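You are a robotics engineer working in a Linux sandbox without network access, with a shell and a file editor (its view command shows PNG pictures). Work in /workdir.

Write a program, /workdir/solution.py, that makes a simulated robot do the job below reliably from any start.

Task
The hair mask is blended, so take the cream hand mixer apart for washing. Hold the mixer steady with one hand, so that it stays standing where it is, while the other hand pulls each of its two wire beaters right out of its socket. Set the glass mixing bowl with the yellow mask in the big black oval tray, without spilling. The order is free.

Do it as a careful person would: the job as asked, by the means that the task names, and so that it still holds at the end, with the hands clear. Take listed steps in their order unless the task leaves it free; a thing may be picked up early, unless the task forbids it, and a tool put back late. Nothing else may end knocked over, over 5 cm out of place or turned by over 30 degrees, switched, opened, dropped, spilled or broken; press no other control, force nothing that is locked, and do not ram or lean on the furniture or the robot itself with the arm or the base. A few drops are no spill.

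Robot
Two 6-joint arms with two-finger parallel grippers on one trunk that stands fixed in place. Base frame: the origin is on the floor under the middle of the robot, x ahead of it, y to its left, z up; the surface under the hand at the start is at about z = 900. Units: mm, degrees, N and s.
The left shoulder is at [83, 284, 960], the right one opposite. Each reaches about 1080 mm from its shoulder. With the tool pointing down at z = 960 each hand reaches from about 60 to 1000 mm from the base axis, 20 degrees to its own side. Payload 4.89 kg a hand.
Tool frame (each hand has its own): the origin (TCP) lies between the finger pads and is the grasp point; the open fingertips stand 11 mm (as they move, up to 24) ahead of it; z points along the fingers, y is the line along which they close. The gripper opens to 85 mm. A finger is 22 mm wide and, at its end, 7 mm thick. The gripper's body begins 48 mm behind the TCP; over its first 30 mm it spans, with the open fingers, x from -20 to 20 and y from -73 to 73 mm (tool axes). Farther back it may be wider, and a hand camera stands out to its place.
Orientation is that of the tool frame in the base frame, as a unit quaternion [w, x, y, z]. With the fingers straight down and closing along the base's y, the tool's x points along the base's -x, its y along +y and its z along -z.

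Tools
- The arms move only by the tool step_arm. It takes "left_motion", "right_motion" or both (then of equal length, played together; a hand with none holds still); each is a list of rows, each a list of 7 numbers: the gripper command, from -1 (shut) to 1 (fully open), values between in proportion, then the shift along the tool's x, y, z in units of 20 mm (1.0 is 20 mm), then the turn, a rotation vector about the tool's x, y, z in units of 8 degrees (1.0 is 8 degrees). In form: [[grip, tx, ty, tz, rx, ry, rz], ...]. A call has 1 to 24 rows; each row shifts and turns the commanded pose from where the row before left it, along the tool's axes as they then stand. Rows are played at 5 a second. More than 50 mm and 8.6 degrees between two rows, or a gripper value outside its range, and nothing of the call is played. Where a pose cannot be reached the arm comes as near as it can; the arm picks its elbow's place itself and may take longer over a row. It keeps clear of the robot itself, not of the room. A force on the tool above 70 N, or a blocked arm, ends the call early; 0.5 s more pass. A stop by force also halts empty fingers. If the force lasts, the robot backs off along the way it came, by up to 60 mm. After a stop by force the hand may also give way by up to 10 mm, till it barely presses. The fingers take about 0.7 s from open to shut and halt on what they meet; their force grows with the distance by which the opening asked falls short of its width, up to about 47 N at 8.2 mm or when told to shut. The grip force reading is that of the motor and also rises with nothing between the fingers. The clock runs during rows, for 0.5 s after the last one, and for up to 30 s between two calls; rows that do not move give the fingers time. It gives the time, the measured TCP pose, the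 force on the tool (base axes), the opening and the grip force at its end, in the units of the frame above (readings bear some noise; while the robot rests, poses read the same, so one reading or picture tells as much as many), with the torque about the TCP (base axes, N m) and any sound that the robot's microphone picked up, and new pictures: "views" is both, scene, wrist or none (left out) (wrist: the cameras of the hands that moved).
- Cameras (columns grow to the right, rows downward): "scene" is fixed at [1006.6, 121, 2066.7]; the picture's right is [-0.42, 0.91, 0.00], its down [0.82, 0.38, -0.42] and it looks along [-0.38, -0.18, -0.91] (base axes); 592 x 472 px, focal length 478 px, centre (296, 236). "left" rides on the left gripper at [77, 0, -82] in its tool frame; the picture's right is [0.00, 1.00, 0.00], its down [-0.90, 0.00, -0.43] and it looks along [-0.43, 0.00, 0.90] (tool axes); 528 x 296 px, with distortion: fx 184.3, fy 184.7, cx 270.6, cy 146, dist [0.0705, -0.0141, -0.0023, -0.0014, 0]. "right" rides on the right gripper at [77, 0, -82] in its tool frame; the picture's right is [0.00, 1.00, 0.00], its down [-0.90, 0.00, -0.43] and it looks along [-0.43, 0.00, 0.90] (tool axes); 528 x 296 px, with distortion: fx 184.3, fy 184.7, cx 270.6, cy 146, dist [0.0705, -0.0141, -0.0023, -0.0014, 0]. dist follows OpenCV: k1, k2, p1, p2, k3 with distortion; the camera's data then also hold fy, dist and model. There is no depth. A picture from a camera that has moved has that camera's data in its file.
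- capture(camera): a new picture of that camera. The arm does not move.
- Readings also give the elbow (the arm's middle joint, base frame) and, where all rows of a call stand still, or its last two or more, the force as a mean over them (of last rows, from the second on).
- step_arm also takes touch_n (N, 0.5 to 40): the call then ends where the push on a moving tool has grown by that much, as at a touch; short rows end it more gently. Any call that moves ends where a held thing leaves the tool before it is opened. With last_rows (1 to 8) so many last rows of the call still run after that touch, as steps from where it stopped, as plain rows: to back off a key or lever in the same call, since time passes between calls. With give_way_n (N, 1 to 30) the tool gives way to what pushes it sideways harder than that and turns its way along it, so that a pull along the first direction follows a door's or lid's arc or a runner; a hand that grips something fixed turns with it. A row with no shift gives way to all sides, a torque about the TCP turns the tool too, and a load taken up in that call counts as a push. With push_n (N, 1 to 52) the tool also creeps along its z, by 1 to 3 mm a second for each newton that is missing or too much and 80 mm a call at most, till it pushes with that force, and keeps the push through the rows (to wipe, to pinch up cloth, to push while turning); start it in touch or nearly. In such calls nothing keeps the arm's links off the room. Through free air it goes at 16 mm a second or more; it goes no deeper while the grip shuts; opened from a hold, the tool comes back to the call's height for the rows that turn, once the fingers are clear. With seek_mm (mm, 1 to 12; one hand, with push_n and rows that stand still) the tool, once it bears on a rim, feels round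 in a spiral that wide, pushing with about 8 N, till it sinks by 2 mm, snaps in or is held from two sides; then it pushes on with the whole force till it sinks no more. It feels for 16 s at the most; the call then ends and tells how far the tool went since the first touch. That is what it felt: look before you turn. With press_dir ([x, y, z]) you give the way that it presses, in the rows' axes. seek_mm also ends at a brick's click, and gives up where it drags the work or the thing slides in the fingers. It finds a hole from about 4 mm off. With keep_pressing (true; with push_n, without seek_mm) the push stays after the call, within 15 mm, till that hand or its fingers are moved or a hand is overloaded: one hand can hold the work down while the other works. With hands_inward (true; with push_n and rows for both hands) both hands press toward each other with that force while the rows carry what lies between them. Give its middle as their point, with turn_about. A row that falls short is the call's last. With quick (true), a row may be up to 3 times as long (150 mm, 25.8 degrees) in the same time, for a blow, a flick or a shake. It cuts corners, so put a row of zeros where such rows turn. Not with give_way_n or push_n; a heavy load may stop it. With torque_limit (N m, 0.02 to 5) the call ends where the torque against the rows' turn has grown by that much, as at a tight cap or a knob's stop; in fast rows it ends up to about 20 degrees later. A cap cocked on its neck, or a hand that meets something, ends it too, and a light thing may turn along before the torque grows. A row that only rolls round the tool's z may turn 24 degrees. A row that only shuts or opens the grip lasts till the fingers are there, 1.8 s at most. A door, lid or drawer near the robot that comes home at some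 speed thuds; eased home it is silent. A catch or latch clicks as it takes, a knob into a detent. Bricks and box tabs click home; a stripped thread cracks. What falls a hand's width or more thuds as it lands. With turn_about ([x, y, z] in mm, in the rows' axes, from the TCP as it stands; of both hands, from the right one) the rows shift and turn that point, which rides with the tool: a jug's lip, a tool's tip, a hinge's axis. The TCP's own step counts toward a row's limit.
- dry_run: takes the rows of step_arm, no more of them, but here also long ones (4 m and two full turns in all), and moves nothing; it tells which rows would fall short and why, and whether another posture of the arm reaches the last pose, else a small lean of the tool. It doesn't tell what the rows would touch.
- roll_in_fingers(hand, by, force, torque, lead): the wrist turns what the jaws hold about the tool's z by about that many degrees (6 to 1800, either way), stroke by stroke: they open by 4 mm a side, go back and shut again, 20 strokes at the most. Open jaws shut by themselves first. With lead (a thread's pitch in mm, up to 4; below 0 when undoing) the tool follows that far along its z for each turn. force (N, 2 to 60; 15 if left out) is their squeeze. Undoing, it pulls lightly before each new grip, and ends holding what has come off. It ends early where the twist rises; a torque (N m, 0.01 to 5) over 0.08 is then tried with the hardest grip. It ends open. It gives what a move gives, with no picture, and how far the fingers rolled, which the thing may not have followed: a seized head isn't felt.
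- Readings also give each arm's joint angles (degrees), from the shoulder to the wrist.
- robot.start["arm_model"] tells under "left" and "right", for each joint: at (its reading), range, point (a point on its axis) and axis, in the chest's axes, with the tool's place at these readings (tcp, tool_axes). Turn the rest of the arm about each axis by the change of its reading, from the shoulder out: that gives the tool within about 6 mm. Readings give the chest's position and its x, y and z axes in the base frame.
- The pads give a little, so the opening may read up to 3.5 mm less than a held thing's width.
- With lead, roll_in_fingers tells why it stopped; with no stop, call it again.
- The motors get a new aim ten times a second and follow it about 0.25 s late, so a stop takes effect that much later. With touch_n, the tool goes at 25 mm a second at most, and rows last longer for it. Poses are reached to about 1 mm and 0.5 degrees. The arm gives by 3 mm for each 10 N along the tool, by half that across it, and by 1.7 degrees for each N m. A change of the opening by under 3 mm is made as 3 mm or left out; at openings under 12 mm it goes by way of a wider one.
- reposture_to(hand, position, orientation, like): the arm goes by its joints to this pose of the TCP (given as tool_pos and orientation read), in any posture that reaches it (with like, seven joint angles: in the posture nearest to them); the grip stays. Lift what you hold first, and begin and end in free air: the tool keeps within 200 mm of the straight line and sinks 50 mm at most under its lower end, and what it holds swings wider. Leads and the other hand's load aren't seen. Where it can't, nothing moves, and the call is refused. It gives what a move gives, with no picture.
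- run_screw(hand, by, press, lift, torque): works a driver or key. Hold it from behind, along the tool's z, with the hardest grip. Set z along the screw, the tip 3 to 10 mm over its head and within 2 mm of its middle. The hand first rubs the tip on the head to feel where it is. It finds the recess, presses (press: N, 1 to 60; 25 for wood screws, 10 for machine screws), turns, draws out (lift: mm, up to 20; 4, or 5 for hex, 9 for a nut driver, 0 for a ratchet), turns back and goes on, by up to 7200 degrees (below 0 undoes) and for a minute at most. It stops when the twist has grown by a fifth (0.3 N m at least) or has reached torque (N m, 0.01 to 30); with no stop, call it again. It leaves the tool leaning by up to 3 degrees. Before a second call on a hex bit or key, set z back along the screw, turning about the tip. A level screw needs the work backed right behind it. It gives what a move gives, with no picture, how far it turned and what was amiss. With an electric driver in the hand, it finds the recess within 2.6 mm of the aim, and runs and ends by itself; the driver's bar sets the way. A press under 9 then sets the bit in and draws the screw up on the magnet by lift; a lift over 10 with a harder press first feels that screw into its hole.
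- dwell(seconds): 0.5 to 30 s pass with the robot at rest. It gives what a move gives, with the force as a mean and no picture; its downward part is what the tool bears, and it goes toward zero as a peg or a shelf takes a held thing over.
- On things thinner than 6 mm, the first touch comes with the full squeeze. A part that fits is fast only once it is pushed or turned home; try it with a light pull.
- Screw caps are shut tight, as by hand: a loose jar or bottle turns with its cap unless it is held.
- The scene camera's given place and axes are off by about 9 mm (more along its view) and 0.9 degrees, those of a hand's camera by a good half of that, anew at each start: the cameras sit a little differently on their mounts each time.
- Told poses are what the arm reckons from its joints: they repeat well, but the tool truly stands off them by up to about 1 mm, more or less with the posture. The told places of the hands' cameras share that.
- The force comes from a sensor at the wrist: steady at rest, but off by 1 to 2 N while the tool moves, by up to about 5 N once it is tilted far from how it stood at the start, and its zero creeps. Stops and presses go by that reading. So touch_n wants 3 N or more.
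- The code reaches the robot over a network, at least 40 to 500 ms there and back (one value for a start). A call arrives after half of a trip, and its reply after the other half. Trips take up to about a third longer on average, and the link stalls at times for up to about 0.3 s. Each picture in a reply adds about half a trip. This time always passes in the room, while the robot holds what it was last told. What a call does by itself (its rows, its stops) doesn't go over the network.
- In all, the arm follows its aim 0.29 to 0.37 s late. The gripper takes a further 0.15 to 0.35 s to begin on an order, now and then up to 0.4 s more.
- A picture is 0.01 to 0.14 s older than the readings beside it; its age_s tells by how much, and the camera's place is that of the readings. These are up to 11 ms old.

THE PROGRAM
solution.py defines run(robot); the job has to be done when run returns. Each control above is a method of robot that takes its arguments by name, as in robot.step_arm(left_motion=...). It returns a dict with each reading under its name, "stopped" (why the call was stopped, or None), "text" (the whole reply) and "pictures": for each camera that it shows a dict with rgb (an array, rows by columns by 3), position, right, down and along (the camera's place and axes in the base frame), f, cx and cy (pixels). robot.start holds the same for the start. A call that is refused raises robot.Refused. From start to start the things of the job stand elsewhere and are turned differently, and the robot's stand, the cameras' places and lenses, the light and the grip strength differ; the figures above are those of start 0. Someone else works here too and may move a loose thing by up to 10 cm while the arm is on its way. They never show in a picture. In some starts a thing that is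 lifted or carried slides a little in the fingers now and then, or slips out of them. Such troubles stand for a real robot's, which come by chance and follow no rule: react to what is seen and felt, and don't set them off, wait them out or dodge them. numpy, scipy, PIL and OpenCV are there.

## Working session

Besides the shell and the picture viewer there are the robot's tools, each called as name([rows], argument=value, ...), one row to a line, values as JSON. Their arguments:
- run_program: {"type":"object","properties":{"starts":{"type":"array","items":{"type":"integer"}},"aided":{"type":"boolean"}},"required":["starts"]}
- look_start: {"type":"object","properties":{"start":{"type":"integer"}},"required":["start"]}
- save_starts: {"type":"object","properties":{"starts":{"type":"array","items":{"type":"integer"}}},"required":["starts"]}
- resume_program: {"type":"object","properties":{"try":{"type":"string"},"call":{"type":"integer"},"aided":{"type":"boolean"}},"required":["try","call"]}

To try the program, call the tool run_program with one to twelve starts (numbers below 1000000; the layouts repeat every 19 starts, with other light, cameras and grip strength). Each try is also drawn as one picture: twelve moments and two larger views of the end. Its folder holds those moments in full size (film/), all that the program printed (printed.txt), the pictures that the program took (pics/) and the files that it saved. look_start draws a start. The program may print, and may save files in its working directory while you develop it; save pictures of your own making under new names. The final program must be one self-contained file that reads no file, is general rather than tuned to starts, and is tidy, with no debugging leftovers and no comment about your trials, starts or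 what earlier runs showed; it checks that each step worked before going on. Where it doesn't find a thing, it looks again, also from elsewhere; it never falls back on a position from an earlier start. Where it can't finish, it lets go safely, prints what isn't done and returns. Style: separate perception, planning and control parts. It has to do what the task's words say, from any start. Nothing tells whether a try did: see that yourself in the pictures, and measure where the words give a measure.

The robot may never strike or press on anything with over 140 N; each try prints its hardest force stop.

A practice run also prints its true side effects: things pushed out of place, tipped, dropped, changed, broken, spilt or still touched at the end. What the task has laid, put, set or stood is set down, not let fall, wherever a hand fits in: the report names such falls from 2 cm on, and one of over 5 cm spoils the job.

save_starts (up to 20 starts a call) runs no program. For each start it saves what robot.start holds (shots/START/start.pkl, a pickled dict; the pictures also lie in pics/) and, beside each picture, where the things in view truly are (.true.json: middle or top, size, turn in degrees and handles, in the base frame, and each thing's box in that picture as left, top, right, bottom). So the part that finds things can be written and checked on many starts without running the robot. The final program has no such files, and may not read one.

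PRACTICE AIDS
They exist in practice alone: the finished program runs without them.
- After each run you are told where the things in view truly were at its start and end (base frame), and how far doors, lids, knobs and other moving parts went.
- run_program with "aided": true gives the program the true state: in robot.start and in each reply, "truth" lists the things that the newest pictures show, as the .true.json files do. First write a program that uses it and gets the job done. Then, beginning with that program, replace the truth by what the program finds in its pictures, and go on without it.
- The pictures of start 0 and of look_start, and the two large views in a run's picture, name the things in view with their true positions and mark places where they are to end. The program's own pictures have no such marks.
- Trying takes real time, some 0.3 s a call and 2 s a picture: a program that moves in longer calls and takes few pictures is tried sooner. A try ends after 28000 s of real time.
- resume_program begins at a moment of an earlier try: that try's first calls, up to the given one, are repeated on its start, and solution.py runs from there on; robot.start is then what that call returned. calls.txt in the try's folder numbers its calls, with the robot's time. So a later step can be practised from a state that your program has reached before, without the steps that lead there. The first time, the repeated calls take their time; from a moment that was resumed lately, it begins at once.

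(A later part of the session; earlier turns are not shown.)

```bash
cd /workdir/dev && cat src/1_geometry.py src/2_*.py
```

```text
"""Pull both beaters out of a standing hand mixer, then set the mixing bowl in the oval tray.

Parts: geometry, perception, planning, control, and the job that uses them.
Units are mm, degrees and N. The pose of a thing is (x, y, z, yaw) in the base frame.
"""
import copy
from dataclasses import dataclass

import cv2
import numpy as np
from scipy import ndimage, sparse
from scipy.sparse import csgraph
from scipy.spatial.transform import Rotation

# ======================================================================================
# Geometry
# ======================================================================================

UP = np.array([0.0, 0.0, 1.0])
COUNTER = 900.0
WORK_AREA = ((100, 1100), (-800, 800))

# The arms mirror each other. The wrist's middle lies behind the TCP and aside of the arm's plane.
SIDE = {"left": 1, "right": -1}
OTHER = {"left": "right", "right": "left"}
ARM_BASE = {hand: np.array([60, 420 * side, 960]) for hand, side in SIDE.items()}
WRIST_BEHIND, WRIST_ASIDE, WRIST_LINK = 242, 133, 100
PARKED_HAND = {hand: np.array([420, 570 * side, COUNTER + 350]) for hand, side in SIDE.items()}
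PARKED_UPPER_ARM = {hand: np.array([115, 285 * side]) for hand, side in SIDE.items()}

# A hand's camera in the tool frame.
HAND_CAMERA = {"position": (77, 0, -82), "right": (0, 1, 0),
               "down": (-0.9026, 0, -0.4305), "along": (-0.4305, 0, 0.9026)}

# The mixer's frame lies on the counter under the middle of its sockets, x along the beaters.
BODY_MIDDLE, BODY_HALF, BODY_POWERS = (-33.3, 0, 85.5), (35.8, 40.7, 95.8), (0.58, 0.58, 0.31)
SHAFT_HEIGHT, SHAFT_SIDES, SHAFT_THICKNESS = 151.0, (21.5, -21.5), 5.0
BEATER_SPAN, CAGE_RADIUS = (-22, 146), 20
HANDLE_RADIUS, MIXER_HEIGHT = 10.6, 181

# The frames of the bowl and the tray lie in the middle of their undersides.
RIM_RADIUS, RIM_HEIGHT, MASK_RADIUS, MASK_HEIGHT = 83.0, 73.4, 54, 25
HANGING_SHIFT = 3  # the bowl tips a little when it hangs from its rim, which looks like a rise
TRAY_HALF, TRAY_HEIGHT, TRAY_FLOOR = np.array([282, 182, 1]), 41, 4


def unit(v):
    v = np.asarray(v, float)
    return v / np.maximum(np.linalg.norm(v, axis=-1, keepdims=True), 1e-9)


def rotation(degrees):
    return Rotation.from_rotvec(np.asarray(degrees, float), degrees=True).as_matrix()


def heading(degrees):
    angle = np.radians(degrees)
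    return np.stack([np.cos(angle), np.sin(angle), np.zeros_like(angle)], -1)


def ring(count):
    return heading(np.arange(count) * 360 / count)


def lattice(*axes):
    return np.stack(np.meshgrid(*axes, indexing="ij"), -1).reshape(-1, len(axes)).astype(float)


def placed(points, pose):
    """Points of a thing's own frame in the base frame."""
    return np.asarray(points, float) @ rotation(pose[3] * UP).T + pose[:3]


def relative(points, pose):
    """Points of the base frame in a thing's own frame."""
    return (np.asarray(points, float) - pose[:3]) @ rotation(pose[3] * UP)


def apart(a, b):
    """Distance as seen from above."""
    return np.linalg.norm(np.asarray(a)[..., :2] - np.asarray(b)[..., :2], axis=-1)


def tool_axes(fingers, camera_side):
    z = unit(fingers)
    x = unit(camera_side - z * (z @ camera_side))
    return np.column_stack([x, np.cross(z, x), z])


NEUTRAL = tool_axes(-UP, np.array([-1.0, 0, 0]))  # fingers down, wrist in the middle of its range


# ======================================================================================
# Perception
# ======================================================================================

# Ranges of (paleness, greenness, brightness), each measured from the counter's own colour.
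TONE_AXES = np.transpose([(0.55, 0.83, -0.08), (0.86, -0.5, 0), (0, 0, 1)])
COLOURS = {
    "counter": ((-0.3, -0.08, -1.5), (0.2, 0.07, 2)),
    "yellow": ((-0.4, 0.08, -1.0), (0.22, 0.3, 2)),
    "cream": ((0.2, 0.0, -0.5), (0.55, 0.17, 2)),
    "green": ((0.28, 0.18, -1.3), (1.1, 0.7, 2)),
    "black": ((0.25, -0.15, -4), (1.1, 0.15, -0.55)),
}


def smooth(image, sigma):
    return cv2.GaussianBlur(image.astype(np.float32), (0, 0), sigma)


def log_light(rgb):
    return np.log(rgb.astype(np.float32) + 8)


def colours(rgb):
    """For each pixel the logarithms of green over red, of blue over green and of the brightness."""
    light = log_light(smooth(rgb, 0.8))
    return np.dstack([np.diff(light, axis=2), light.mean(2)])


def counter_colour(rgb):
    """The commonest warm colour of a wide view; going by it takes out cast and exposure."""
    pixels = colours(rgb).reshape(-1, 3)
    warmth = np.maximum(rgb[..., 0].astype(float) - rgb[..., 2], 0).ravel()
    counts, bins, _ = np.histogram2d(*pixels[:, :2].T, 75, [(-1.25, 0.25)] * 2, weights=warmth)
    hue = bins[list(np.unravel_index(smooth(counts, 1.5).argmax(), counts.shape))] + 0.01
    return np.append(hue, np.median(pixels[apart(pixels, hue) < 0.08, 2]))


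def sample(image, pixels):
    """Values of a float image at an array of pixels; zero outside the image."""
    flat = np.clip(pixels, -9, 9999).astype(np.float32).reshape(1, -1, 2)
    parts = np.array_split(flat, flat.shape[1] // 30000 + 1, axis=1)
    values = np.hstack([cv2.remap(image, part, None, cv2.INTER_LINEAR) for part in parts])
    return values.reshape(pixels.shape[:-1] + image.shape[2:])


class Camera:
    """Projection of one picture; `mount` is the error of its told place and axes."""

    def __init__(self, picture, mount):
        told = np.column_stack([picture["right"], picture["down"], picture["along"]])
        self.position = np.asarray(picture["position"], float) + told @ mount[:3]
        self.axes = told @ rotation(mount[3:])
        self.focal = np.array([picture["f"], picture.get("fy", picture["f"])])
        self.centre = np.array([picture["cx"], picture["cy"]])
        self.distortion = np.asarray(picture.get("dist", np.zeros(5)), float)

    def ideal(self, points):
        local = (points - self.position) @ self.axes
        return np.clip(local[..., :2] / np.maximum(local[..., 2:], 1e-3), -50, 50)

    def project(self, points):
        x, y = np.moveaxis(self.ideal(points), -1, 0)
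        k1, k2, p1, p2, k3 = self.distortion
        r2 = np.minimum(x * x + y * y, 3.0)
        radial = 1 + r2 * (k1 + r2 * (k2 + r2 * k3))
        bent = [x * radial + 2 * p1 * x * y + p2 * (r2 + 2 * x * x),
                y * radial + 2 * p2 * x * y + p1 * (r2 + 2 * y * y)]
        return np.stack(bent, -1) * self.focal + self.centre


class EdgeCue:
    """How clearly (0 to 1) a channel rises along given normals."""

    def __init__(self, channel, contrast):
        self.slopes = np.dstack(np.gradient(smooth(channel, 0.8) / contrast)[::-1])

    def __call__(self, pixels, normals):
        rise = np.maximum((sample(self.slopes, pixels) * normals).sum(-1), 0)
        return rise / (1 + rise)


class LineCue:
    """How clearly (0 to 1) a thin line crosses given normals; light lines count by `light`."""

    def __init__(self, channel, sigma, light):
        down, right = np.gradient(smooth(channel, sigma) / 0.02)
        self.bends = np.dstack([np.gradient(right, axis=1), np.gradient(right, axis=0),
                                np.gradient(down, axis=0)])
        self.light = light

    def __call__(self, pixels, normals):
        x, y = normals.T
        bend = (sample(self.bends, pixels) * np.column_stack([x * x, 2 * x * y, y * y])).sum(-1)
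        strength = np.maximum(bend, -self.light * bend)
        return strength / (1 + strength)


@dataclass
class Contour:
    """Model points with their tangents; in a picture, an edge rises to the tangents' right."""
    points: np.ndarray
    tangents: np.ndarray
    cue: object


def line(a, b, count, cue):
    return Contour(np.linspace(a, b, count), np.tile(unit(np.subtract(b, a)), (count, 1)), cue)


class ContourFit:
    """Fits the parameters x of `project(points, x)` so that contours meet their cues."""

    def __init__(self, contours, project):
        self.contours, self.project = contours, project
        self.points = np.vstack([c.points for c in contours])
        self.tangents = np.vstack([c.tangents for c in contours])
        self.cuts = np.cumsum([len(c.points) for c in contours])[:-1]

    def linearise(self, x):
        pixels = self.project(self.points, x)
        along = unit(self.project(self.points + 0.1 * self.tangents, x) - pixels)
        slopes = [(self.project(self.points, x + 0.01 * e) - pixels) / 0.01 for e in np.eye(len(x))]
        return pixels, along[:, ::-1] * [-1, 1], np.stack(slopes, -1)

    def respond(self, pixels, normals):
        parts = zip(self.contours, np.split(pixels, self.cuts, 1), np.split(normals, self.cuts))
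        return np.hstack([contour.cue(p, n) for contour, p, n in parts])

    def search(self, x, reach, step):
        """The best parameters on a grid of +-reach round x."""
        grid = lattice(*[np.arange(-r, r + 1e-6, s) for r, s in np.broadcast(reach, step)])
        pixels, normals, slopes = self.linearise(x)
        scores = [self.respond(pixels + np.tensordot(part, slopes, (1, 2)), normals).mean(1)
                  for part in np.array_split(grid, len(grid) // 1000 + 1)]
        return x + grid[np.argmax(np.concatenate(scores))]

    def match(self, pixels, normals, window):
        """For each point the offset to the nearest clear cue, and a weight for it."""
        offsets = np.arange(-3 * window - 1, 3 * window + 1.1, 0.5)
        response = self.respond(pixels + offsets[:, None, None] * normals, normals)
        before, here, after = response[:-2], response[1:-1], response[2:]
        sharpness = np.maximum(2 * here - before - after, 1e-6)
        peaks = offsets[1:-1, None] + 0.25 * (after - before) / sharpness
        merit = (here > before) * (here >= after) * here * np.exp(-0.5 * (peaks / window) ** 2)
        best = merit.argmax(0), np.arange(len(pixels))
        return np.where(merit[best] > 0, peaks[best], 0), merit[best]

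    def refine(self, x, prior, spread, windows=(3, 2, 2, 1.5, 1.5, 1, 1)):
        """Robust least squares from x; gives the parameters and each contour's support (0 to 1)."""
        stiffness = 1 / np.asarray(spread, float) ** 2
        for window in windows:
            pixels, normals, slopes = self.linearise(x)
            offsets, merit = self.match(pixels, normals, window)
            rows = np.einsum("npk,np->nk", slopes, normals)
            x = x + np.linalg.solve(rows.T @ (rows * merit[:, None]) + np.diag(stiffness),
                                    rows.T @ (offsets * merit) + stiffness * (prior - x))
        return x, np.array([part.mean() for part in np.split(merit, self.cuts)])


class Eye:
    """One camera. That of a hand learns how it sits from the open fingers in its pictures."""

    # Edges of the finger on the tool's +y side, when fully open.
    FINGER_EDGES = [((11.7, 48.1, 7.7), (11.7, 44.3, 7.7), 6),
                    ((6.3, 42.55, 10.9), (-4.6, 42.55, 10.9), 8),
                    ((-10, 42.55, 5.4), (-10, 42.55, -24.3), 20),
                    ((-10, 43.5, -26.1), (-10, 45.2, -26.1), 3),
                    ((11.7, 43.8, -24.6), (11.7, 43.8, 4.3), 20),
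                    ((11.7, 48.1, -26.3), (11.7, 44.9, -26.3), 6),
                    ((11.7, 49.2, -7.6), (11.7, 49.2, -22.9), 10)]
    MOUNT_SPREAD = (3, 3, 6.5, 0.33, 0.33, 0.38)

    def __init__(self):
        self.mount = np.zeros(6)
        self.calibrated = False
        self.brightest = 0
        self.counter_colour = None

    def calibrate(self, picture):
        """The fingers stay put while the background changes, so the brightest values show them."""
        self.brightest = np.maximum(self.brightest, picture["rgb"].mean(2))
        cue = EdgeCue(log_light(self.brightest), 0.06)
        mirror = np.array([1, -1, 1])
        edges = [line(a, b, count, cue) for a, b, count in self.FINGER_EDGES]
        edges += [line(b * mirror, a * mirror, count, cue) for a, b, count in self.FINGER_EDGES]
        in_tool = {**picture, **HAND_CAMERA}
        fit = ContourFit(edges, lambda points, mount: Camera(in_tool, mount).project(points))
        starts = [fit.search(mount, (14, 14, 4, 0, 0, 0), (1, 1, 2, 1, 1, 1))
                  for mount in lattice([0], [0], range(-24, 25, 8), [0], [0], [0])]
        fits = [fit.refine(start, np.zeros(6), self.MOUNT_SPREAD) for start in starts]
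        mount, support = max(fits, key=lambda result: result[1].mean())
        if support.mean() > 0.45:
            self.mount, self.calibrated = mount, True


class View:
    """One picture, with the channels that the finders read."""

    def __init__(self, picture, eye):
        self.picture, self.eye = picture, eye
        light = log_light(picture["rgb"])
        self.brightness = light.mean(2)
        self.coolness = light[..., 2] - light[..., 0]
        self.tones = ((colours(picture["rgb"]) - eye.counter_colour) @ TONE_AXES).astype(np.float32)

    @property
    def camera(self):
        return Camera(self.picture, self.eye.mount)

    def mask(self, *colours):
        masks = [cv2.inRange(self.tones, *COLOURS[colour]) > 0 for colour in colours]
        return np.any(masks, 0).astype(np.float32)

    def shows(self, mask, points):
        return sample(mask, self.camera.project(points))

    def fit(self, contours):
        camera = self.camera
        return ContourFit(contours, lambda points, pose: camera.project(placed(points, pose)))


def locate(view, marks, step, yaws, least):
    """The pose on the counter at which groups of (mask, points) all agree best, or None."""
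    anchor = marks[0][1].mean(0)
    cells = lattice(*[np.arange(*span, step) for span in WORK_AREA], [COUNTER + anchor[2]])
    cells = cells[view.shows(marks[0][0], cells) > 0.5]
    found = []
    for yaw in yaws:
        turn = rotation(yaw * UP).T
        places, scores = cells, np.ones(len(cells))
        for mask, points in marks:
            if len(places):
                scores = scores * view.shows(mask, places[:, None] + (points - anchor) @ turn).mean(1)
                places, scores = places[scores > least], scores[scores > least]
        found.append(np.column_stack([places - anchor @ turn, np.full(len(places), yaw), scores]))
    found = np.vstack(found)
    if not len(found):
        return None
    best = found[found[:, 4].argmax()]
    found[:, 3] = best[3] + (found[:, 3] - best[3] + 180) % 360 - 180
    ties = (found[:, 4] > 0.93 * best[4]) & (apart(found, best) < 40) & (abs(found[:, 3] - best[3]) < 25)
    return found[ties, :4].mean(0)


@dataclass
class Mixer:
    pose: np.ndarray
    seated: list  # the sides whose beater is in its socket


def spot_mixer(view):
    """The mixer's rough pose from the colours of its top, or None."""
    cream, green = view.mask("cream"), view.mask("green")
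    marks = [(cream, lattice((-54, -42, -30), (-22, 0, 22), [176])),
             (green, lattice([-9], (-20, -10, 0, 10, 20), [173])),
             (cream, lattice((-76, -86, -96, -104), (-4, 4), [160])),
             (cv2.dilate(green, np.ones((3, 3))), lattice([-117], (-5, 5), [155])),
             (1 - np.maximum(cream, green), lattice((-40, -100), (-65, 65), [176]))]
    return locate(view, marks, 4, range(0, 360, 5), 0.3)


def body_outline(camera, pose, cue):
    """The outline of the mixer's body, a rounded box, as the camera sees it."""
    slopes = np.radians(np.linspace(-88, 88, 45))[:, None, None]
    sphere = (np.cos(slopes) * ring(72) + np.sin(slopes) * UP).reshape(-1, 3)
    body = BODY_MIDDLE + BODY_HALF * np.sign(sphere) * np.abs(sphere) ** BODY_POWERS
    flat = camera.ideal(placed(body, pose)).astype(np.float32)
    hull = cv2.convexHull(flat, returnPoints=False)[:, 0]
    hull = np.append(hull, hull[0])
    lengths = np.append(0, np.cumsum(apart(flat[hull[1:]], flat[hull[:-1]])))
    at = np.interp((np.arange(80) + 0.5) / 80 * lengths[-1], lengths, np.arange(len(hull)))
    a, b = body[hull[at.astype(int)]], body[hull[at.astype(int) + 1]]
    return Contour(a + (b - a) * (at % 1)[:, None], unit(b - a), cue)


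def shaft_lines(view, sides):
    wire = LineCue(view.brightness, 1.8, light=1)
    return [line((12, y, SHAFT_HEIGHT), (130, y, SHAFT_HEIGHT), 30, wire) for y in sides]


def measure_mixer(view, guess, sides=SHAFT_SIDES, reach=(8, 8, 0, 5)):
    """The mixer's pose near a guess, from its outline and the shafts on the given sides, or None."""
    edge, shafts = EdgeCue(view.coolness, 0.04), shaft_lines(view, sides)
    pose = view.fit([body_outline(view.camera, guess, edge), *shafts]).search(guess, reach, 1)
    fit = view.fit([body_outline(view.camera, pose, edge), *shafts])
    pose, support = fit.refine(pose, (*pose[:2], COUNTER, pose[3]), (20, 20, 1, 2))
    return pose if support[0] > 0.35 else None


def seated_beaters(view, mixer):
    """The sides on which a shaft is seen to stand out of the mixer."""
    _, support = view.fit(shaft_lines(view, SHAFT_SIDES)).refine(mixer, mixer, (1, 1, 1, 0.3), (1, 1))
    return [side for side, seen in zip(SHAFT_SIDES, support) if seen > 0.38]


def spot_bowl(view):
    """The bowl's rough pose from the disc of the mask, or None."""
    yellow = view.mask("yellow")
    disc = np.vstack([ring(12) * share * MASK_RADIUS for share in (0.3, 0.6, 0.85)])
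    marks = [(yellow, disc + MASK_HEIGHT * UP),
             (1 - yellow, ring(24) * 1.25 * MASK_RADIUS + MASK_HEIGHT * UP)]
    return locate(view, marks, 3, [0], 0.4)


def rim_contour(view):
    spokes = ring(90)
    return Contour(spokes * RIM_RADIUS + RIM_HEIGHT * UP, np.cross(UP, spokes),
                   LineCue(view.brightness, 1.0, light=0.5))


def holds_mask(view, bowl):
    disc = np.stack([ring(12) * share * MASK_RADIUS for share in (0.3, 0.6)]) + MASK_HEIGHT * UP
    return view.shows(view.mask("yellow"), placed(disc, bowl)).mean() > 0.4


def measure_bowl(view, guess, reach=(14, 14, 0, 0)):
    """The bowl's pose near a guess, from its rim, or None."""
    fit = view.fit([rim_contour(view)])
    pose = fit.search(guess, reach, 1)
    pose, support = fit.refine(pose, pose, (20, 20, 2, 1))
    return pose if support[0] > 0.35 and holds_mask(view, pose) else None


def mask_patch(view, bowl, shifts):
    """The look of the mask's surface, were the bowl shifted by each of the shifts."""
    disc = lattice(range(-70, 71, 2), range(-70, 71, 2), [MASK_HEIGHT])
    disc = placed(disc[apart(disc, (0, 0)) < 70], bowl)
    patches = view.shows(np.clip(view.tones[..., 1], 0.03, 0.12), disc + shifts[:, None])
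    return unit(patches - patches.mean(1, keepdims=True))


def measure_slide(view, bowl, fingers, reference):
    """How far a held bowl has slid along the fingers since the reference patch; inf if it is gone."""
    slides = np.arange(-5, 30, 0.5)
    likeness = mask_patch(view, bowl, (slides[:, None] - HANGING_SHIFT) * fingers) @ reference
    return max(slides[likeness.argmax()], 0) if likeness.max() > 0.55 else np.inf


def measure_beater(view, guess):
    """The pose of a beater that lies on the counter near a guess, or None."""
    wire = LineCue(view.brightness, 1.2, light=0.5)
    fit = view.fit([line((-15, 0, 4), (70, 0, 13), 30, wire), line((80, 0, 14), (140, 0, 20), 20, wire)])
    pose = fit.search(guess, (20, 20, 0, 12), 2)
    pose, support = fit.refine(pose, guess, (10, 10, 1, 10))
    return pose if support.min() > 0.3 else None


def find_tray(view):
    """The tray's pose from its black oval and the outline of that against the counter, or None."""
    black = ndimage.binary_fill_holes(view.mask("black")).astype(np.float32)
    counter, oval = view.mask("counter"), ring(72) * TRAY_HALF
    inside = np.vstack([oval[::4] * share for share in (0.4, 0.7, 0.9)])
    marks = [(black, inside + 20 * UP), (counter, oval[::2] * 1.16 + 20 * UP)]
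    guess = locate(view, marks, 14, range(0, 180, 10), 0.5)
    if guess is None:
        return None
    tangents = unit(np.roll(oval, -1, 0) - np.roll(oval, 1, 0))
    fit = view.fit([Contour(oval + (TRAY_HEIGHT - 5) * UP, tangents, EdgeCue(counter - black, 0.3))])
    pose = fit.search(guess, (36, 36, 0, 12), (4, 4, 1, 2))
    pose, support = fit.refine(pose, pose, (30, 30, 0.1, 10), windows=(4, 3, 3, 3))
    return pose if support[0] > 0.42 else None


class Sight:
    """Takes pictures, keeps the hands' cameras calibrated and remembers their latest overviews."""

    def __init__(self, robot, finger_width):
        self.robot, self.finger_width = robot, finger_width
        self.eyes = {name: Eye() for name in ("scene", "left", "right")}
        self.overviews = []
        for name in self.eyes:
            self.read(name, robot.start["pictures"][name])

    def look(self, name):
        return self.read(name, self.robot.capture(camera=name)["pictures"][name])

    def read(self, name, picture):
        eye, height = self.eyes[name], picture["position"][2] - COUNTER
        if eye.counter_colour is None or height > 280:
            eye.counter_colour = counter_colour(picture["rgb"])
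        view = View(picture, eye)
        if name != "scene":
            if self.finger_width(name) > 84.3:
                eye.calibrate(picture)
            if height > 370:
                self.overviews = self.overviews[-2:] + [view]
        return view
```

```bash
cd /workdir/dev && cat src/3_*.py src/4_*.py
```

```text
# ======================================================================================
# Planning
# ======================================================================================

CELL = 10
GRID = np.stack(np.meshgrid(*[np.arange(*span, CELL) for span in WORK_AREA], indexing="ij"), -1)

HANDLE_GRASP = (-92, 0, SHAFT_HEIGHT + 4)
SHAFT_GRASP_X, SHAFT_DEPTH = 55, 9
RIM_GRASP_RADIUS, RIM_GRASP_HEIGHT, RIM_GRASP_TILT = 78.5, 65, 23
CARRY_GAP, RIM_GAP = 15, 13
LOW_CARRY = TRAY_FLOOR + CARRY_GAP
ARM_GAP = 140  # between the middles of a wrist and the other arm
MAX_SWING = 47  # turned farther outward, an arm brings its shoulder's housing to the counter's edge

# A moving thing is a list of parts: discs of (offset, radius, least height of what they would hit).
# An obstacle is an upright cylinder of (place, radius, height).
BOWL_PARTS = [(np.zeros(3), 62, 20), (np.zeros(3), RIM_RADIUS, 55)]


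def grid_at(z):
    return np.dstack([GRID, np.full(GRID.shape[:2], z)])


def cell_of(points):
    cells = np.round((points[..., :2] - GRID[0, 0]) / CELL).astype(int)
    return tuple(np.clip(cells, 0, np.subtract(GRID.shape[:2], 1)).T)


def swings_clear(positions, axes):
    """Whether the tool gets to these poses without the arm turning too far outward."""
    wrists = positions - WRIST_BEHIND * axes[:, 2]
    x, y, _ = np.moveaxis(abs(wrists) - ARM_BASE["left"], -1, 0)
    swing = np.arctan2(y, x) + np.arcsin(WRIST_ASIDE / np.maximum(np.hypot(x, y), WRIST_ASIDE))
    return np.degrees(swing) < MAX_SWING


def viewpoint(place, distance):
    """A tool pose, fingers down, whose camera has a place of the counter in clear view."""
    offset = distance * unit((-0.24, 0, 1)) + HAND_CAMERA["position"]
    position = np.append(place[:2], COUNTER) - NEUTRAL @ offset
    while not swings_clear(position, NEUTRAL):
        position[0] += CELL
    return position, NEUTRAL


def handle_grasp(mixer):
    return placed(HANDLE_GRASP, mixer), tool_axes(-UP, -heading(mixer[3]))


def shaft_grasp(mixer, side):
    return (placed((SHAFT_GRASP_X, side, SHAFT_HEIGHT + SHAFT_DEPTH), mixer),
            tool_axes(-UP, heading(mixer[3])))


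def laying_pose(place):
    """The tool's pose when a beater touches down at a place, its cage tilted up as it will lie."""
    along, tilt = heading(place[3]), np.radians(8)
    fingers = np.sin(tilt) * along - np.cos(tilt) * UP
    return placed((SHAFT_GRASP_X, 0, 24), place), tool_axes(fingers, along)


def rim_grasp(bowl, flip):
    """A pinch on the bowl's wall where its yaw points; `flip` (1 or -1) gives the camera's side."""
    out, tilt = heading(bowl[3]), np.radians(RIM_GRASP_TILT)
    return (bowl[:3] + RIM_GRASP_RADIUS * out + RIM_GRASP_HEIGHT * UP,
            tool_axes(-np.sin(tilt) * out - np.cos(tilt) * UP, flip * np.cross(out, UP)))


def pinched_bowl(position, axes, flip):
    """The pose of a bowl that hangs in the fingers; the inverse of rim_grasp."""
    out = flip * np.cross(UP, axes[:, 0])
    return np.append(position - RIM_GRASP_RADIUS * out - RIM_GRASP_HEIGHT * UP,
                     np.degrees(np.arctan2(out[1], out[0])))


def rim_distance(points, tray):
    """Distance of points from the tray's rim as seen from above; negative inside."""
    local = (points[..., :2] - tray[:2]) @ rotation(tray[3] * UP)[:2, :2]
    distance = apart(local[..., None, :], ring(120) * TRAY_HALF).min(-1)
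    return np.where(apart(local / TRAY_HALF[:2], (0, 0)) < 1, -distance, distance)


def standing_pose(point, tray):
    """The pose of the bowl when it is set down at a point, on the counter or in the tray."""
    return np.array([*point[:2], COUNTER + TRAY_FLOOR * (rim_distance(point, tray) < 0), 0])


def sits_in_tray(bowl, tray):
    return apart(relative(bowl[:3], tray) / TRAY_HALF, (0, 0)) < 0.3


def mixer_obstacles(mixer):
    """The body and handle, and a fence for the cord, which lies between the mixer and the wall."""
    body = [(placed((x, 0, 0), mixer), radius, MIXER_HEIGHT)
            for x, radius in ((-33, 45), (-80, 20), (-115, 25))]
    return body + [(body[-1][0] + (x, 0, 0), 20, MIXER_HEIGHT) for x in range(20, 700, 20)]


def beater_obstacles(poses, height=2 * CAGE_RADIUS):
    return [(placed((x, 0, 0), pose), CAGE_RADIUS, height)
            for pose in poses for x in np.linspace(*BEATER_SPAN, 12)]


class Surroundings:
    """The free room over the counter: a ray that ends on bare counter is free all along."""

    def __init__(self, views, bowl, tray):
        self.sights = [(view, view.mask("counter", "yellow")) for view in views]
        self.from_rim = rim_distance(GRID, tray)
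        self.own = (apart(GRID, bowl) < RIM_RADIUS + 8) | (self.from_rim < 80)
        bare = ndimage.binary_opening(self.seen_free(0), np.ones((5, 5))) | self.own
        hull = cv2.convexHull(cv2.findNonZero(bare.astype(np.uint8)))
        counter = cv2.fillConvexPoly(np.zeros(bare.shape, np.uint8), hull, 1)
        self.from_edge = CELL * ndimage.distance_transform_edt(counter)
        self.obstacles, self.clearances = [], {}

    def including(self, obstacles):
        """The same surroundings with more obstacles in them."""
        fuller = copy.copy(self)
        fuller.obstacles, fuller.clearances = self.obstacles + obstacles, {}
        return fuller

    def seen_free(self, height):
        points = grid_at(COUNTER + height)
        return np.max([view.shows(mask, points) for view, mask in self.sights], 0) > 0.5

    def clearance(self, height):
        """Signed distance to what stands that high; very low down, to all that is not bare counter."""
        if height not in self.clearances:
            taken = ~self.seen_free(height) & ~self.own
            if height > 5:
                taken = ndimage.binary_opening(taken & (self.from_edge > height + CELL), np.ones((2, 2)))
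            for place, radius, top in self.obstacles:
                if top >= height:
                    taken |= apart(GRID, place) < radius
            distance = ndimage.distance_transform_edt
            self.clearances[height] = CELL * (distance(~taken) - distance(taken))
        return self.clearances[height]

    def gaps(self, parts):
        """For each cell, the least gap round the parts of a thing that is set there."""
        return np.min([ndimage.shift(self.clearance(height), -offset[:2] / CELL, order=1,
                                     mode="nearest") - radius
                       for offset, radius, height in parts], 0)


def crowding(gaps):
    return (np.maximum(45 - gaps, 0) / 10) ** 2


def cheapest_route(costs, start, goal):
    """The cheapest way over the grid, as points 25 mm apart."""
    index = np.arange(costs.size).reshape(costs.shape)
    links = [(index[:-1], index[1:], 1), (index[:, :-1], index[:, 1:], 1),
             (index[:-1, :-1], index[1:, 1:], 1.41), (index[:-1, 1:], index[1:, :-1], 1.41)]
    a, b, length = (np.concatenate([part.ravel() for part in parts])
                    for parts in zip(*[np.broadcast_arrays(*link) for link in links]))
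    weights = CELL * length * (costs.flat[a] + costs.flat[b]) / 2
    graph = sparse.csr_matrix((weights, (a, b)), shape=(costs.size, costs.size))
    _, onward = csgraph.dijkstra(graph, False, index[cell_of(goal)], return_predecessors=True)
    cells = [index[cell_of(start)]]
    while onward[cells[-1]] >= 0:
        cells.append(onward[cells[-1]])
    way = np.vstack([start[:2], GRID.reshape(-1, 2)[cells[1:-1]], goal[:2]]).astype(np.float32)
    corners = cv2.approxPolyDP(way, 5, False)[:, 0]
    lengths = np.append(0, np.cumsum(apart(corners[1:], corners[:-1])))
    at = np.linspace(0, lengths[-1], int(lengths[-1] // 25) + 2)
    return np.column_stack([np.interp(at, lengths, c) for c in corners.T])


def plan_route(surroundings, bowl, tray):
    """The bowl's way into the tray: it shuns things, the counter's edge and the tray's rim."""
    costs = (1 + crowding(surroundings.gaps(BOWL_PARTS)) + crowding(surroundings.from_edge - 35)
             + (abs(surroundings.from_rim) < 130))
    return cheapest_route(costs, bowl, tray)


def plan_heights(surroundings, route, tray):
    """Heights of the bowl's underside along a route: it goes high only where it has to."""
    over_rim = TRAY_HEIGHT + RIM_GAP
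    heights = np.interp(rim_distance(route, tray), (-130, -95, 95, 130),
                        (LOW_CARRY, over_rim, over_rim, CARRY_GAP))
    for part, lift in zip(BOWL_PARTS, (over_rim, MIXER_HEIGHT + CARRY_GAP)):
        blocked = surroundings.gaps([part])[cell_of(route)] < -5
        heights = np.maximum(heights, lift * ndimage.binary_dilation(blocked))
    return heights


def hand_gaps(surroundings, route, hand, yaw, flip):
    """Along the bowl's route, the least gap round the outer finger, gripper, camera and wrist."""
    position, axes = rim_grasp(np.array([0, 0, 0, yaw]), flip)
    out, side = heading(yaw), axes[:, 0]
    parts = [(92 * out, 22, 30), (125 * out, 45, 80), (111 * out + 77 * side, 28, 115)]
    wrists = route + (position - WRIST_BEHIND * axes[:, 2])[:2]
    links = wrists + WRIST_LINK * unit(ARM_BASE[hand][:2] - wrists)
    from_other_arm = apart([wrists, links], PARKED_UPPER_ARM[OTHER[hand]]).min(0) - ARM_GAP
    return np.minimum(surroundings.gaps(parts)[cell_of(route)], from_other_arm)


def cheapest_turning(costs, effort):
    """For each first column, the cheapest way down the rows by neighbouring columns, and its cost."""
    count = costs.shape[1]
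    choices = (np.arange(count)[:, None] + (0, -1, 1)) % count
    ways, totals = np.arange(count)[:, None], costs[-1]
    for row in costs[-2::-1]:
        options = totals[choices] + (0, effort, effort)
        onward = choices[np.arange(count), options.argmin(1)]
        ways, totals = np.column_stack([np.arange(count), ways[onward]]), row + options.min(1)
    return ways, totals


@dataclass
class Carry:
    hand: str
    flip: int
    poses: np.ndarray  # of the bowl; the yaw points to where its rim is pinched

    @property
    def grip(self):
        return self.hand, self.flip, self.poses[0, 3]

    def legs(self):
        """The poses in stretches that end low, where the bowl can be checked and set down."""
        low, ends = self.poses[:, 2] <= COUNTER + LOW_CARRY, [1]
        for i in range(2, len(low)):
            if low[i - 1] and (i - ends[-1] >= 7 or not low[i]):
                ends.append(i)
        return np.split(self.poses, ends)


def plan_carries(surroundings, route, tray, hand):
    """Ways to hold the bowl along a route, turning it to make room for the hand; the best first."""
    places = np.column_stack([route, COUNTER + plan_heights(surroundings, route, tray)])
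    yaws, plans = np.arange(0, 360, 10), []
    facing = heading(yaws)[:, :2] @ unit(ARM_BASE[hand][:2] - route[0])
    for flip in (1, -1):
        gaps = np.column_stack([hand_gaps(surroundings, route, hand, yaw, flip) for yaw in yaws])
        twisted = flip * heading(yaws)[:, 1] > 0.2  # near the end of the wrist's range
        ways, totals = cheapest_turning(crowding(gaps) + 1000 * twisted, effort=0.5)
        totals += 4 * crowding(gaps[0]) - 12 * facing
        plans += [(totals[i], Carry(hand, flip, np.column_stack([places, yaws[ways[i]]])))
                  for i in np.flatnonzero((gaps[0] > 0) & ~twisted)]
    return [carry for _, carry in sorted(plans, key=lambda plan: plan[0])]


def plan_resting_places(surroundings, mixer, bowl, tray):
    """Poses in which to lay a beater: on bare counter, off the bowl's way, the nearest first.

    The counter's rear comes last: it is seen only at a slant, where glassware hardly shows.
    """
    route = plan_route(surroundings, bowl, tray)
    sockets = [np.append(placed((0, side, 0), mixer.pose), mixer.pose[3]) for side in mixer.seated]
    kept_clear = [(bowl, RIM_RADIUS, RIM_HEIGHT), *beater_obstacles(sockets, MIXER_HEIGHT)]
    kept_clear += [(point, RIM_RADIUS + 10, 2) for point in route]
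    along = heading(mixer.pose[3])
    parts = [(x * along, CAGE_RADIUS, 2) for x in np.linspace(*BEATER_SPAN, 7)]
    parts += [(SHAFT_GRASP_X * along + y * np.cross(UP, along), 30, 55) for y in (-43, 43)]
    parts += [((SHAFT_GRASP_X + HAND_CAMERA["position"][0]) * along, 30, 90)]
    gaps = surroundings.including(kept_clear).gaps(parts)
    costs = apart(GRID, mixer.pose) + 80 * crowding(gaps) + 1000 * (GRID[..., 0] > mixer.pose[0])
    tool, axes = laying_pose(np.array([0, 0, COUNTER, mixer.pose[3]]))
    usable = ((gaps > 10) & ((GRID - mixer.pose[:2]) @ along[:2] > 100)
              & swings_clear(grid_at(0) + tool, axes))
    cells = GRID[usable][np.argsort(costs[usable])]
    return [np.array([*cell, COUNTER, mixer.pose[3]]) for cell in cells[:200:5]]


# ======================================================================================
# Control
# ======================================================================================

OPEN = 85
TRAVEL_HEIGHT = COUNTER + 235


class Trouble(Exception):
    """A part of the job cannot be finished."""


def nearer_hand(place):
    return "left" if place[1] > 0 else "right"


def drawn_back(position, axes):
    """Where a hand comes to the height at which it may travel, going back along its fingers."""
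    return position + axes[:, 2] / axes[2, 2] * (TRAVEL_HEIGHT - position[2])


class Arms:
    """Moves the hands along straight lines in the base frame."""

    def __init__(self, robot):
        self.robot, self.reading = robot, robot.start
        self.opening = {hand: OPEN for hand in SIDE}

    def position(self, hand):
        return np.array(self.reading[f"{hand}_tool_pos"], float)

    def axes(self, hand):
        return Rotation.from_quat(np.roll(self.reading[f"{hand}_orientation"], -1)).as_matrix()

    def width(self, hand):
        return self.reading[f"{hand}_width"]

    def force(self, hand):
        return np.array(self.reading[f"{hand}_ft_force"], float)

    def row(self, hand, shift=(0, 0, 0), turn=(0, 0, 0)):
        return [self.opening[hand] / OPEN * 2 - 1, *(float(v) / 20 for v in shift),
                *(float(v) / 8 for v in turn)]

    def rows(self, hand, poses, stride, swing=8):
        """Rows that lead through poses of (position, axes), in steps of `stride` and `swing` at most."""
        position, axes = self.position(hand), self.axes(hand)
        rows = []
        for next_position, next_axes in poses:
            shift = next_position - position
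            turn = Rotation.from_matrix(axes.T @ next_axes).as_rotvec(degrees=True)
            count = int(max(np.linalg.norm(shift) / stride, np.linalg.norm(turn) / swing)) + 1
            rows += [self.row(hand, shift @ axes @ rotation(turn * i / count) / count, turn / count)
                     for i in range(count)]
            position, axes = next_position, next_axes
        return rows

    def play(self, hand, rows, **options):
        """Plays rows; tells whether they all ran."""
        for start in range(0, len(rows), 24):
            self.reading = self.robot.step_arm(**{f"{hand}_motion": rows[start:start + 24]}, **options)
            if self.reading["stopped"]:
                return False
        return True

    def follow(self, hand, poses, stride=45, **options):
        """Goes through poses and comes to rest; tells whether the hand arrived."""
        ran = self.play(hand, self.rows(hand, poses, stride) + [self.row(hand)] * 2, **options)
        return ran and np.linalg.norm(self.position(hand) - poses[-1][0]) < 10

    def move(self, hand, position, axes=None, **options):
        return self.follow(hand, [(position, self.axes(hand) if axes is None else axes)], **options)

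    def move_level(self, hand, place, axes=None, **options):
        return self.move(hand, np.append(place[:2], self.position(hand)[2]), axes, **options)

    def reach_in(self, hand, position, axes):
        """The last stretch to a grasp, which ends at any touch; tells whether the hand arrived."""
        return self.move(hand, position, axes, stride=15, touch_n=7)

    def touch_down(self, hand, depth):
        """Lowers what the hand holds until it bears on something; tells whether it did."""
        rows = self.rows(hand, [(self.position(hand) - depth * UP, self.axes(hand))], 3)
        return not self.play(hand, rows, touch_n=3)

    def grip(self, hand, opening):
        """Drives the fingers toward an opening; gives the width at which they stand."""
        self.opening[hand] = opening
        self.play(hand, [self.row(hand)])
        return self.width(hand)

    def holds_something(self, hand):
        return self.opening[hand] == 0 and self.width(hand) > 1.5

    def withdraw(self, hand):
        """Rises to the travel height along the fingers, and straight up where that falls short."""
        for axes in (self.axes(hand), NEUTRAL):
            if self.position(hand)[2] < TRAVEL_HEIGHT - 20:
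                self.move(hand, drawn_back(self.position(hand), axes))

    def way_to(self, hand, position, axes):
        """A wide turn goes by way of the wrist's middle position."""
        if axes[:, 0] @ self.axes(hand)[:, 0] > -0.2:
            return [(position, axes)]
        return [((self.position(hand) + position) / 2, NEUTRAL), (position, axes)]

    def travel(self, hand, position, axes):
        """Takes the empty hand over everything on the counter, and opens it; tells whether it arrived."""
        self.withdraw(hand)
        self.opening[hand] = OPEN
        arrived = self.follow(hand, self.way_to(hand, position, axes))
        if self.width(hand) < OPEN - 0.7:
            self.grip(hand, OPEN)
        return arrived

    def park(self, hand):
        if np.linalg.norm(self.position(hand) - PARKED_HAND[hand]) > 20:
            self.travel(hand, PARKED_HAND[hand], NEUTRAL)

    def reaches(self, hand, poses):
        """Whether the hand could come down to the poses and follow them, with reach to spare."""
        above = drawn_back(*poses[0]), poses[0][1]
        first, *others = [(position + 15 * unit(position - ARM_BASE[hand]), axes)
                          for position, axes in (above, *poses)]
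        rows = self.rows(hand, self.way_to(hand, *first) + others, 400, 60)
        return f"{hand} hand would fall short" not in self.robot.dry_run(**{f"{hand}_motion": rows[:24]})
```

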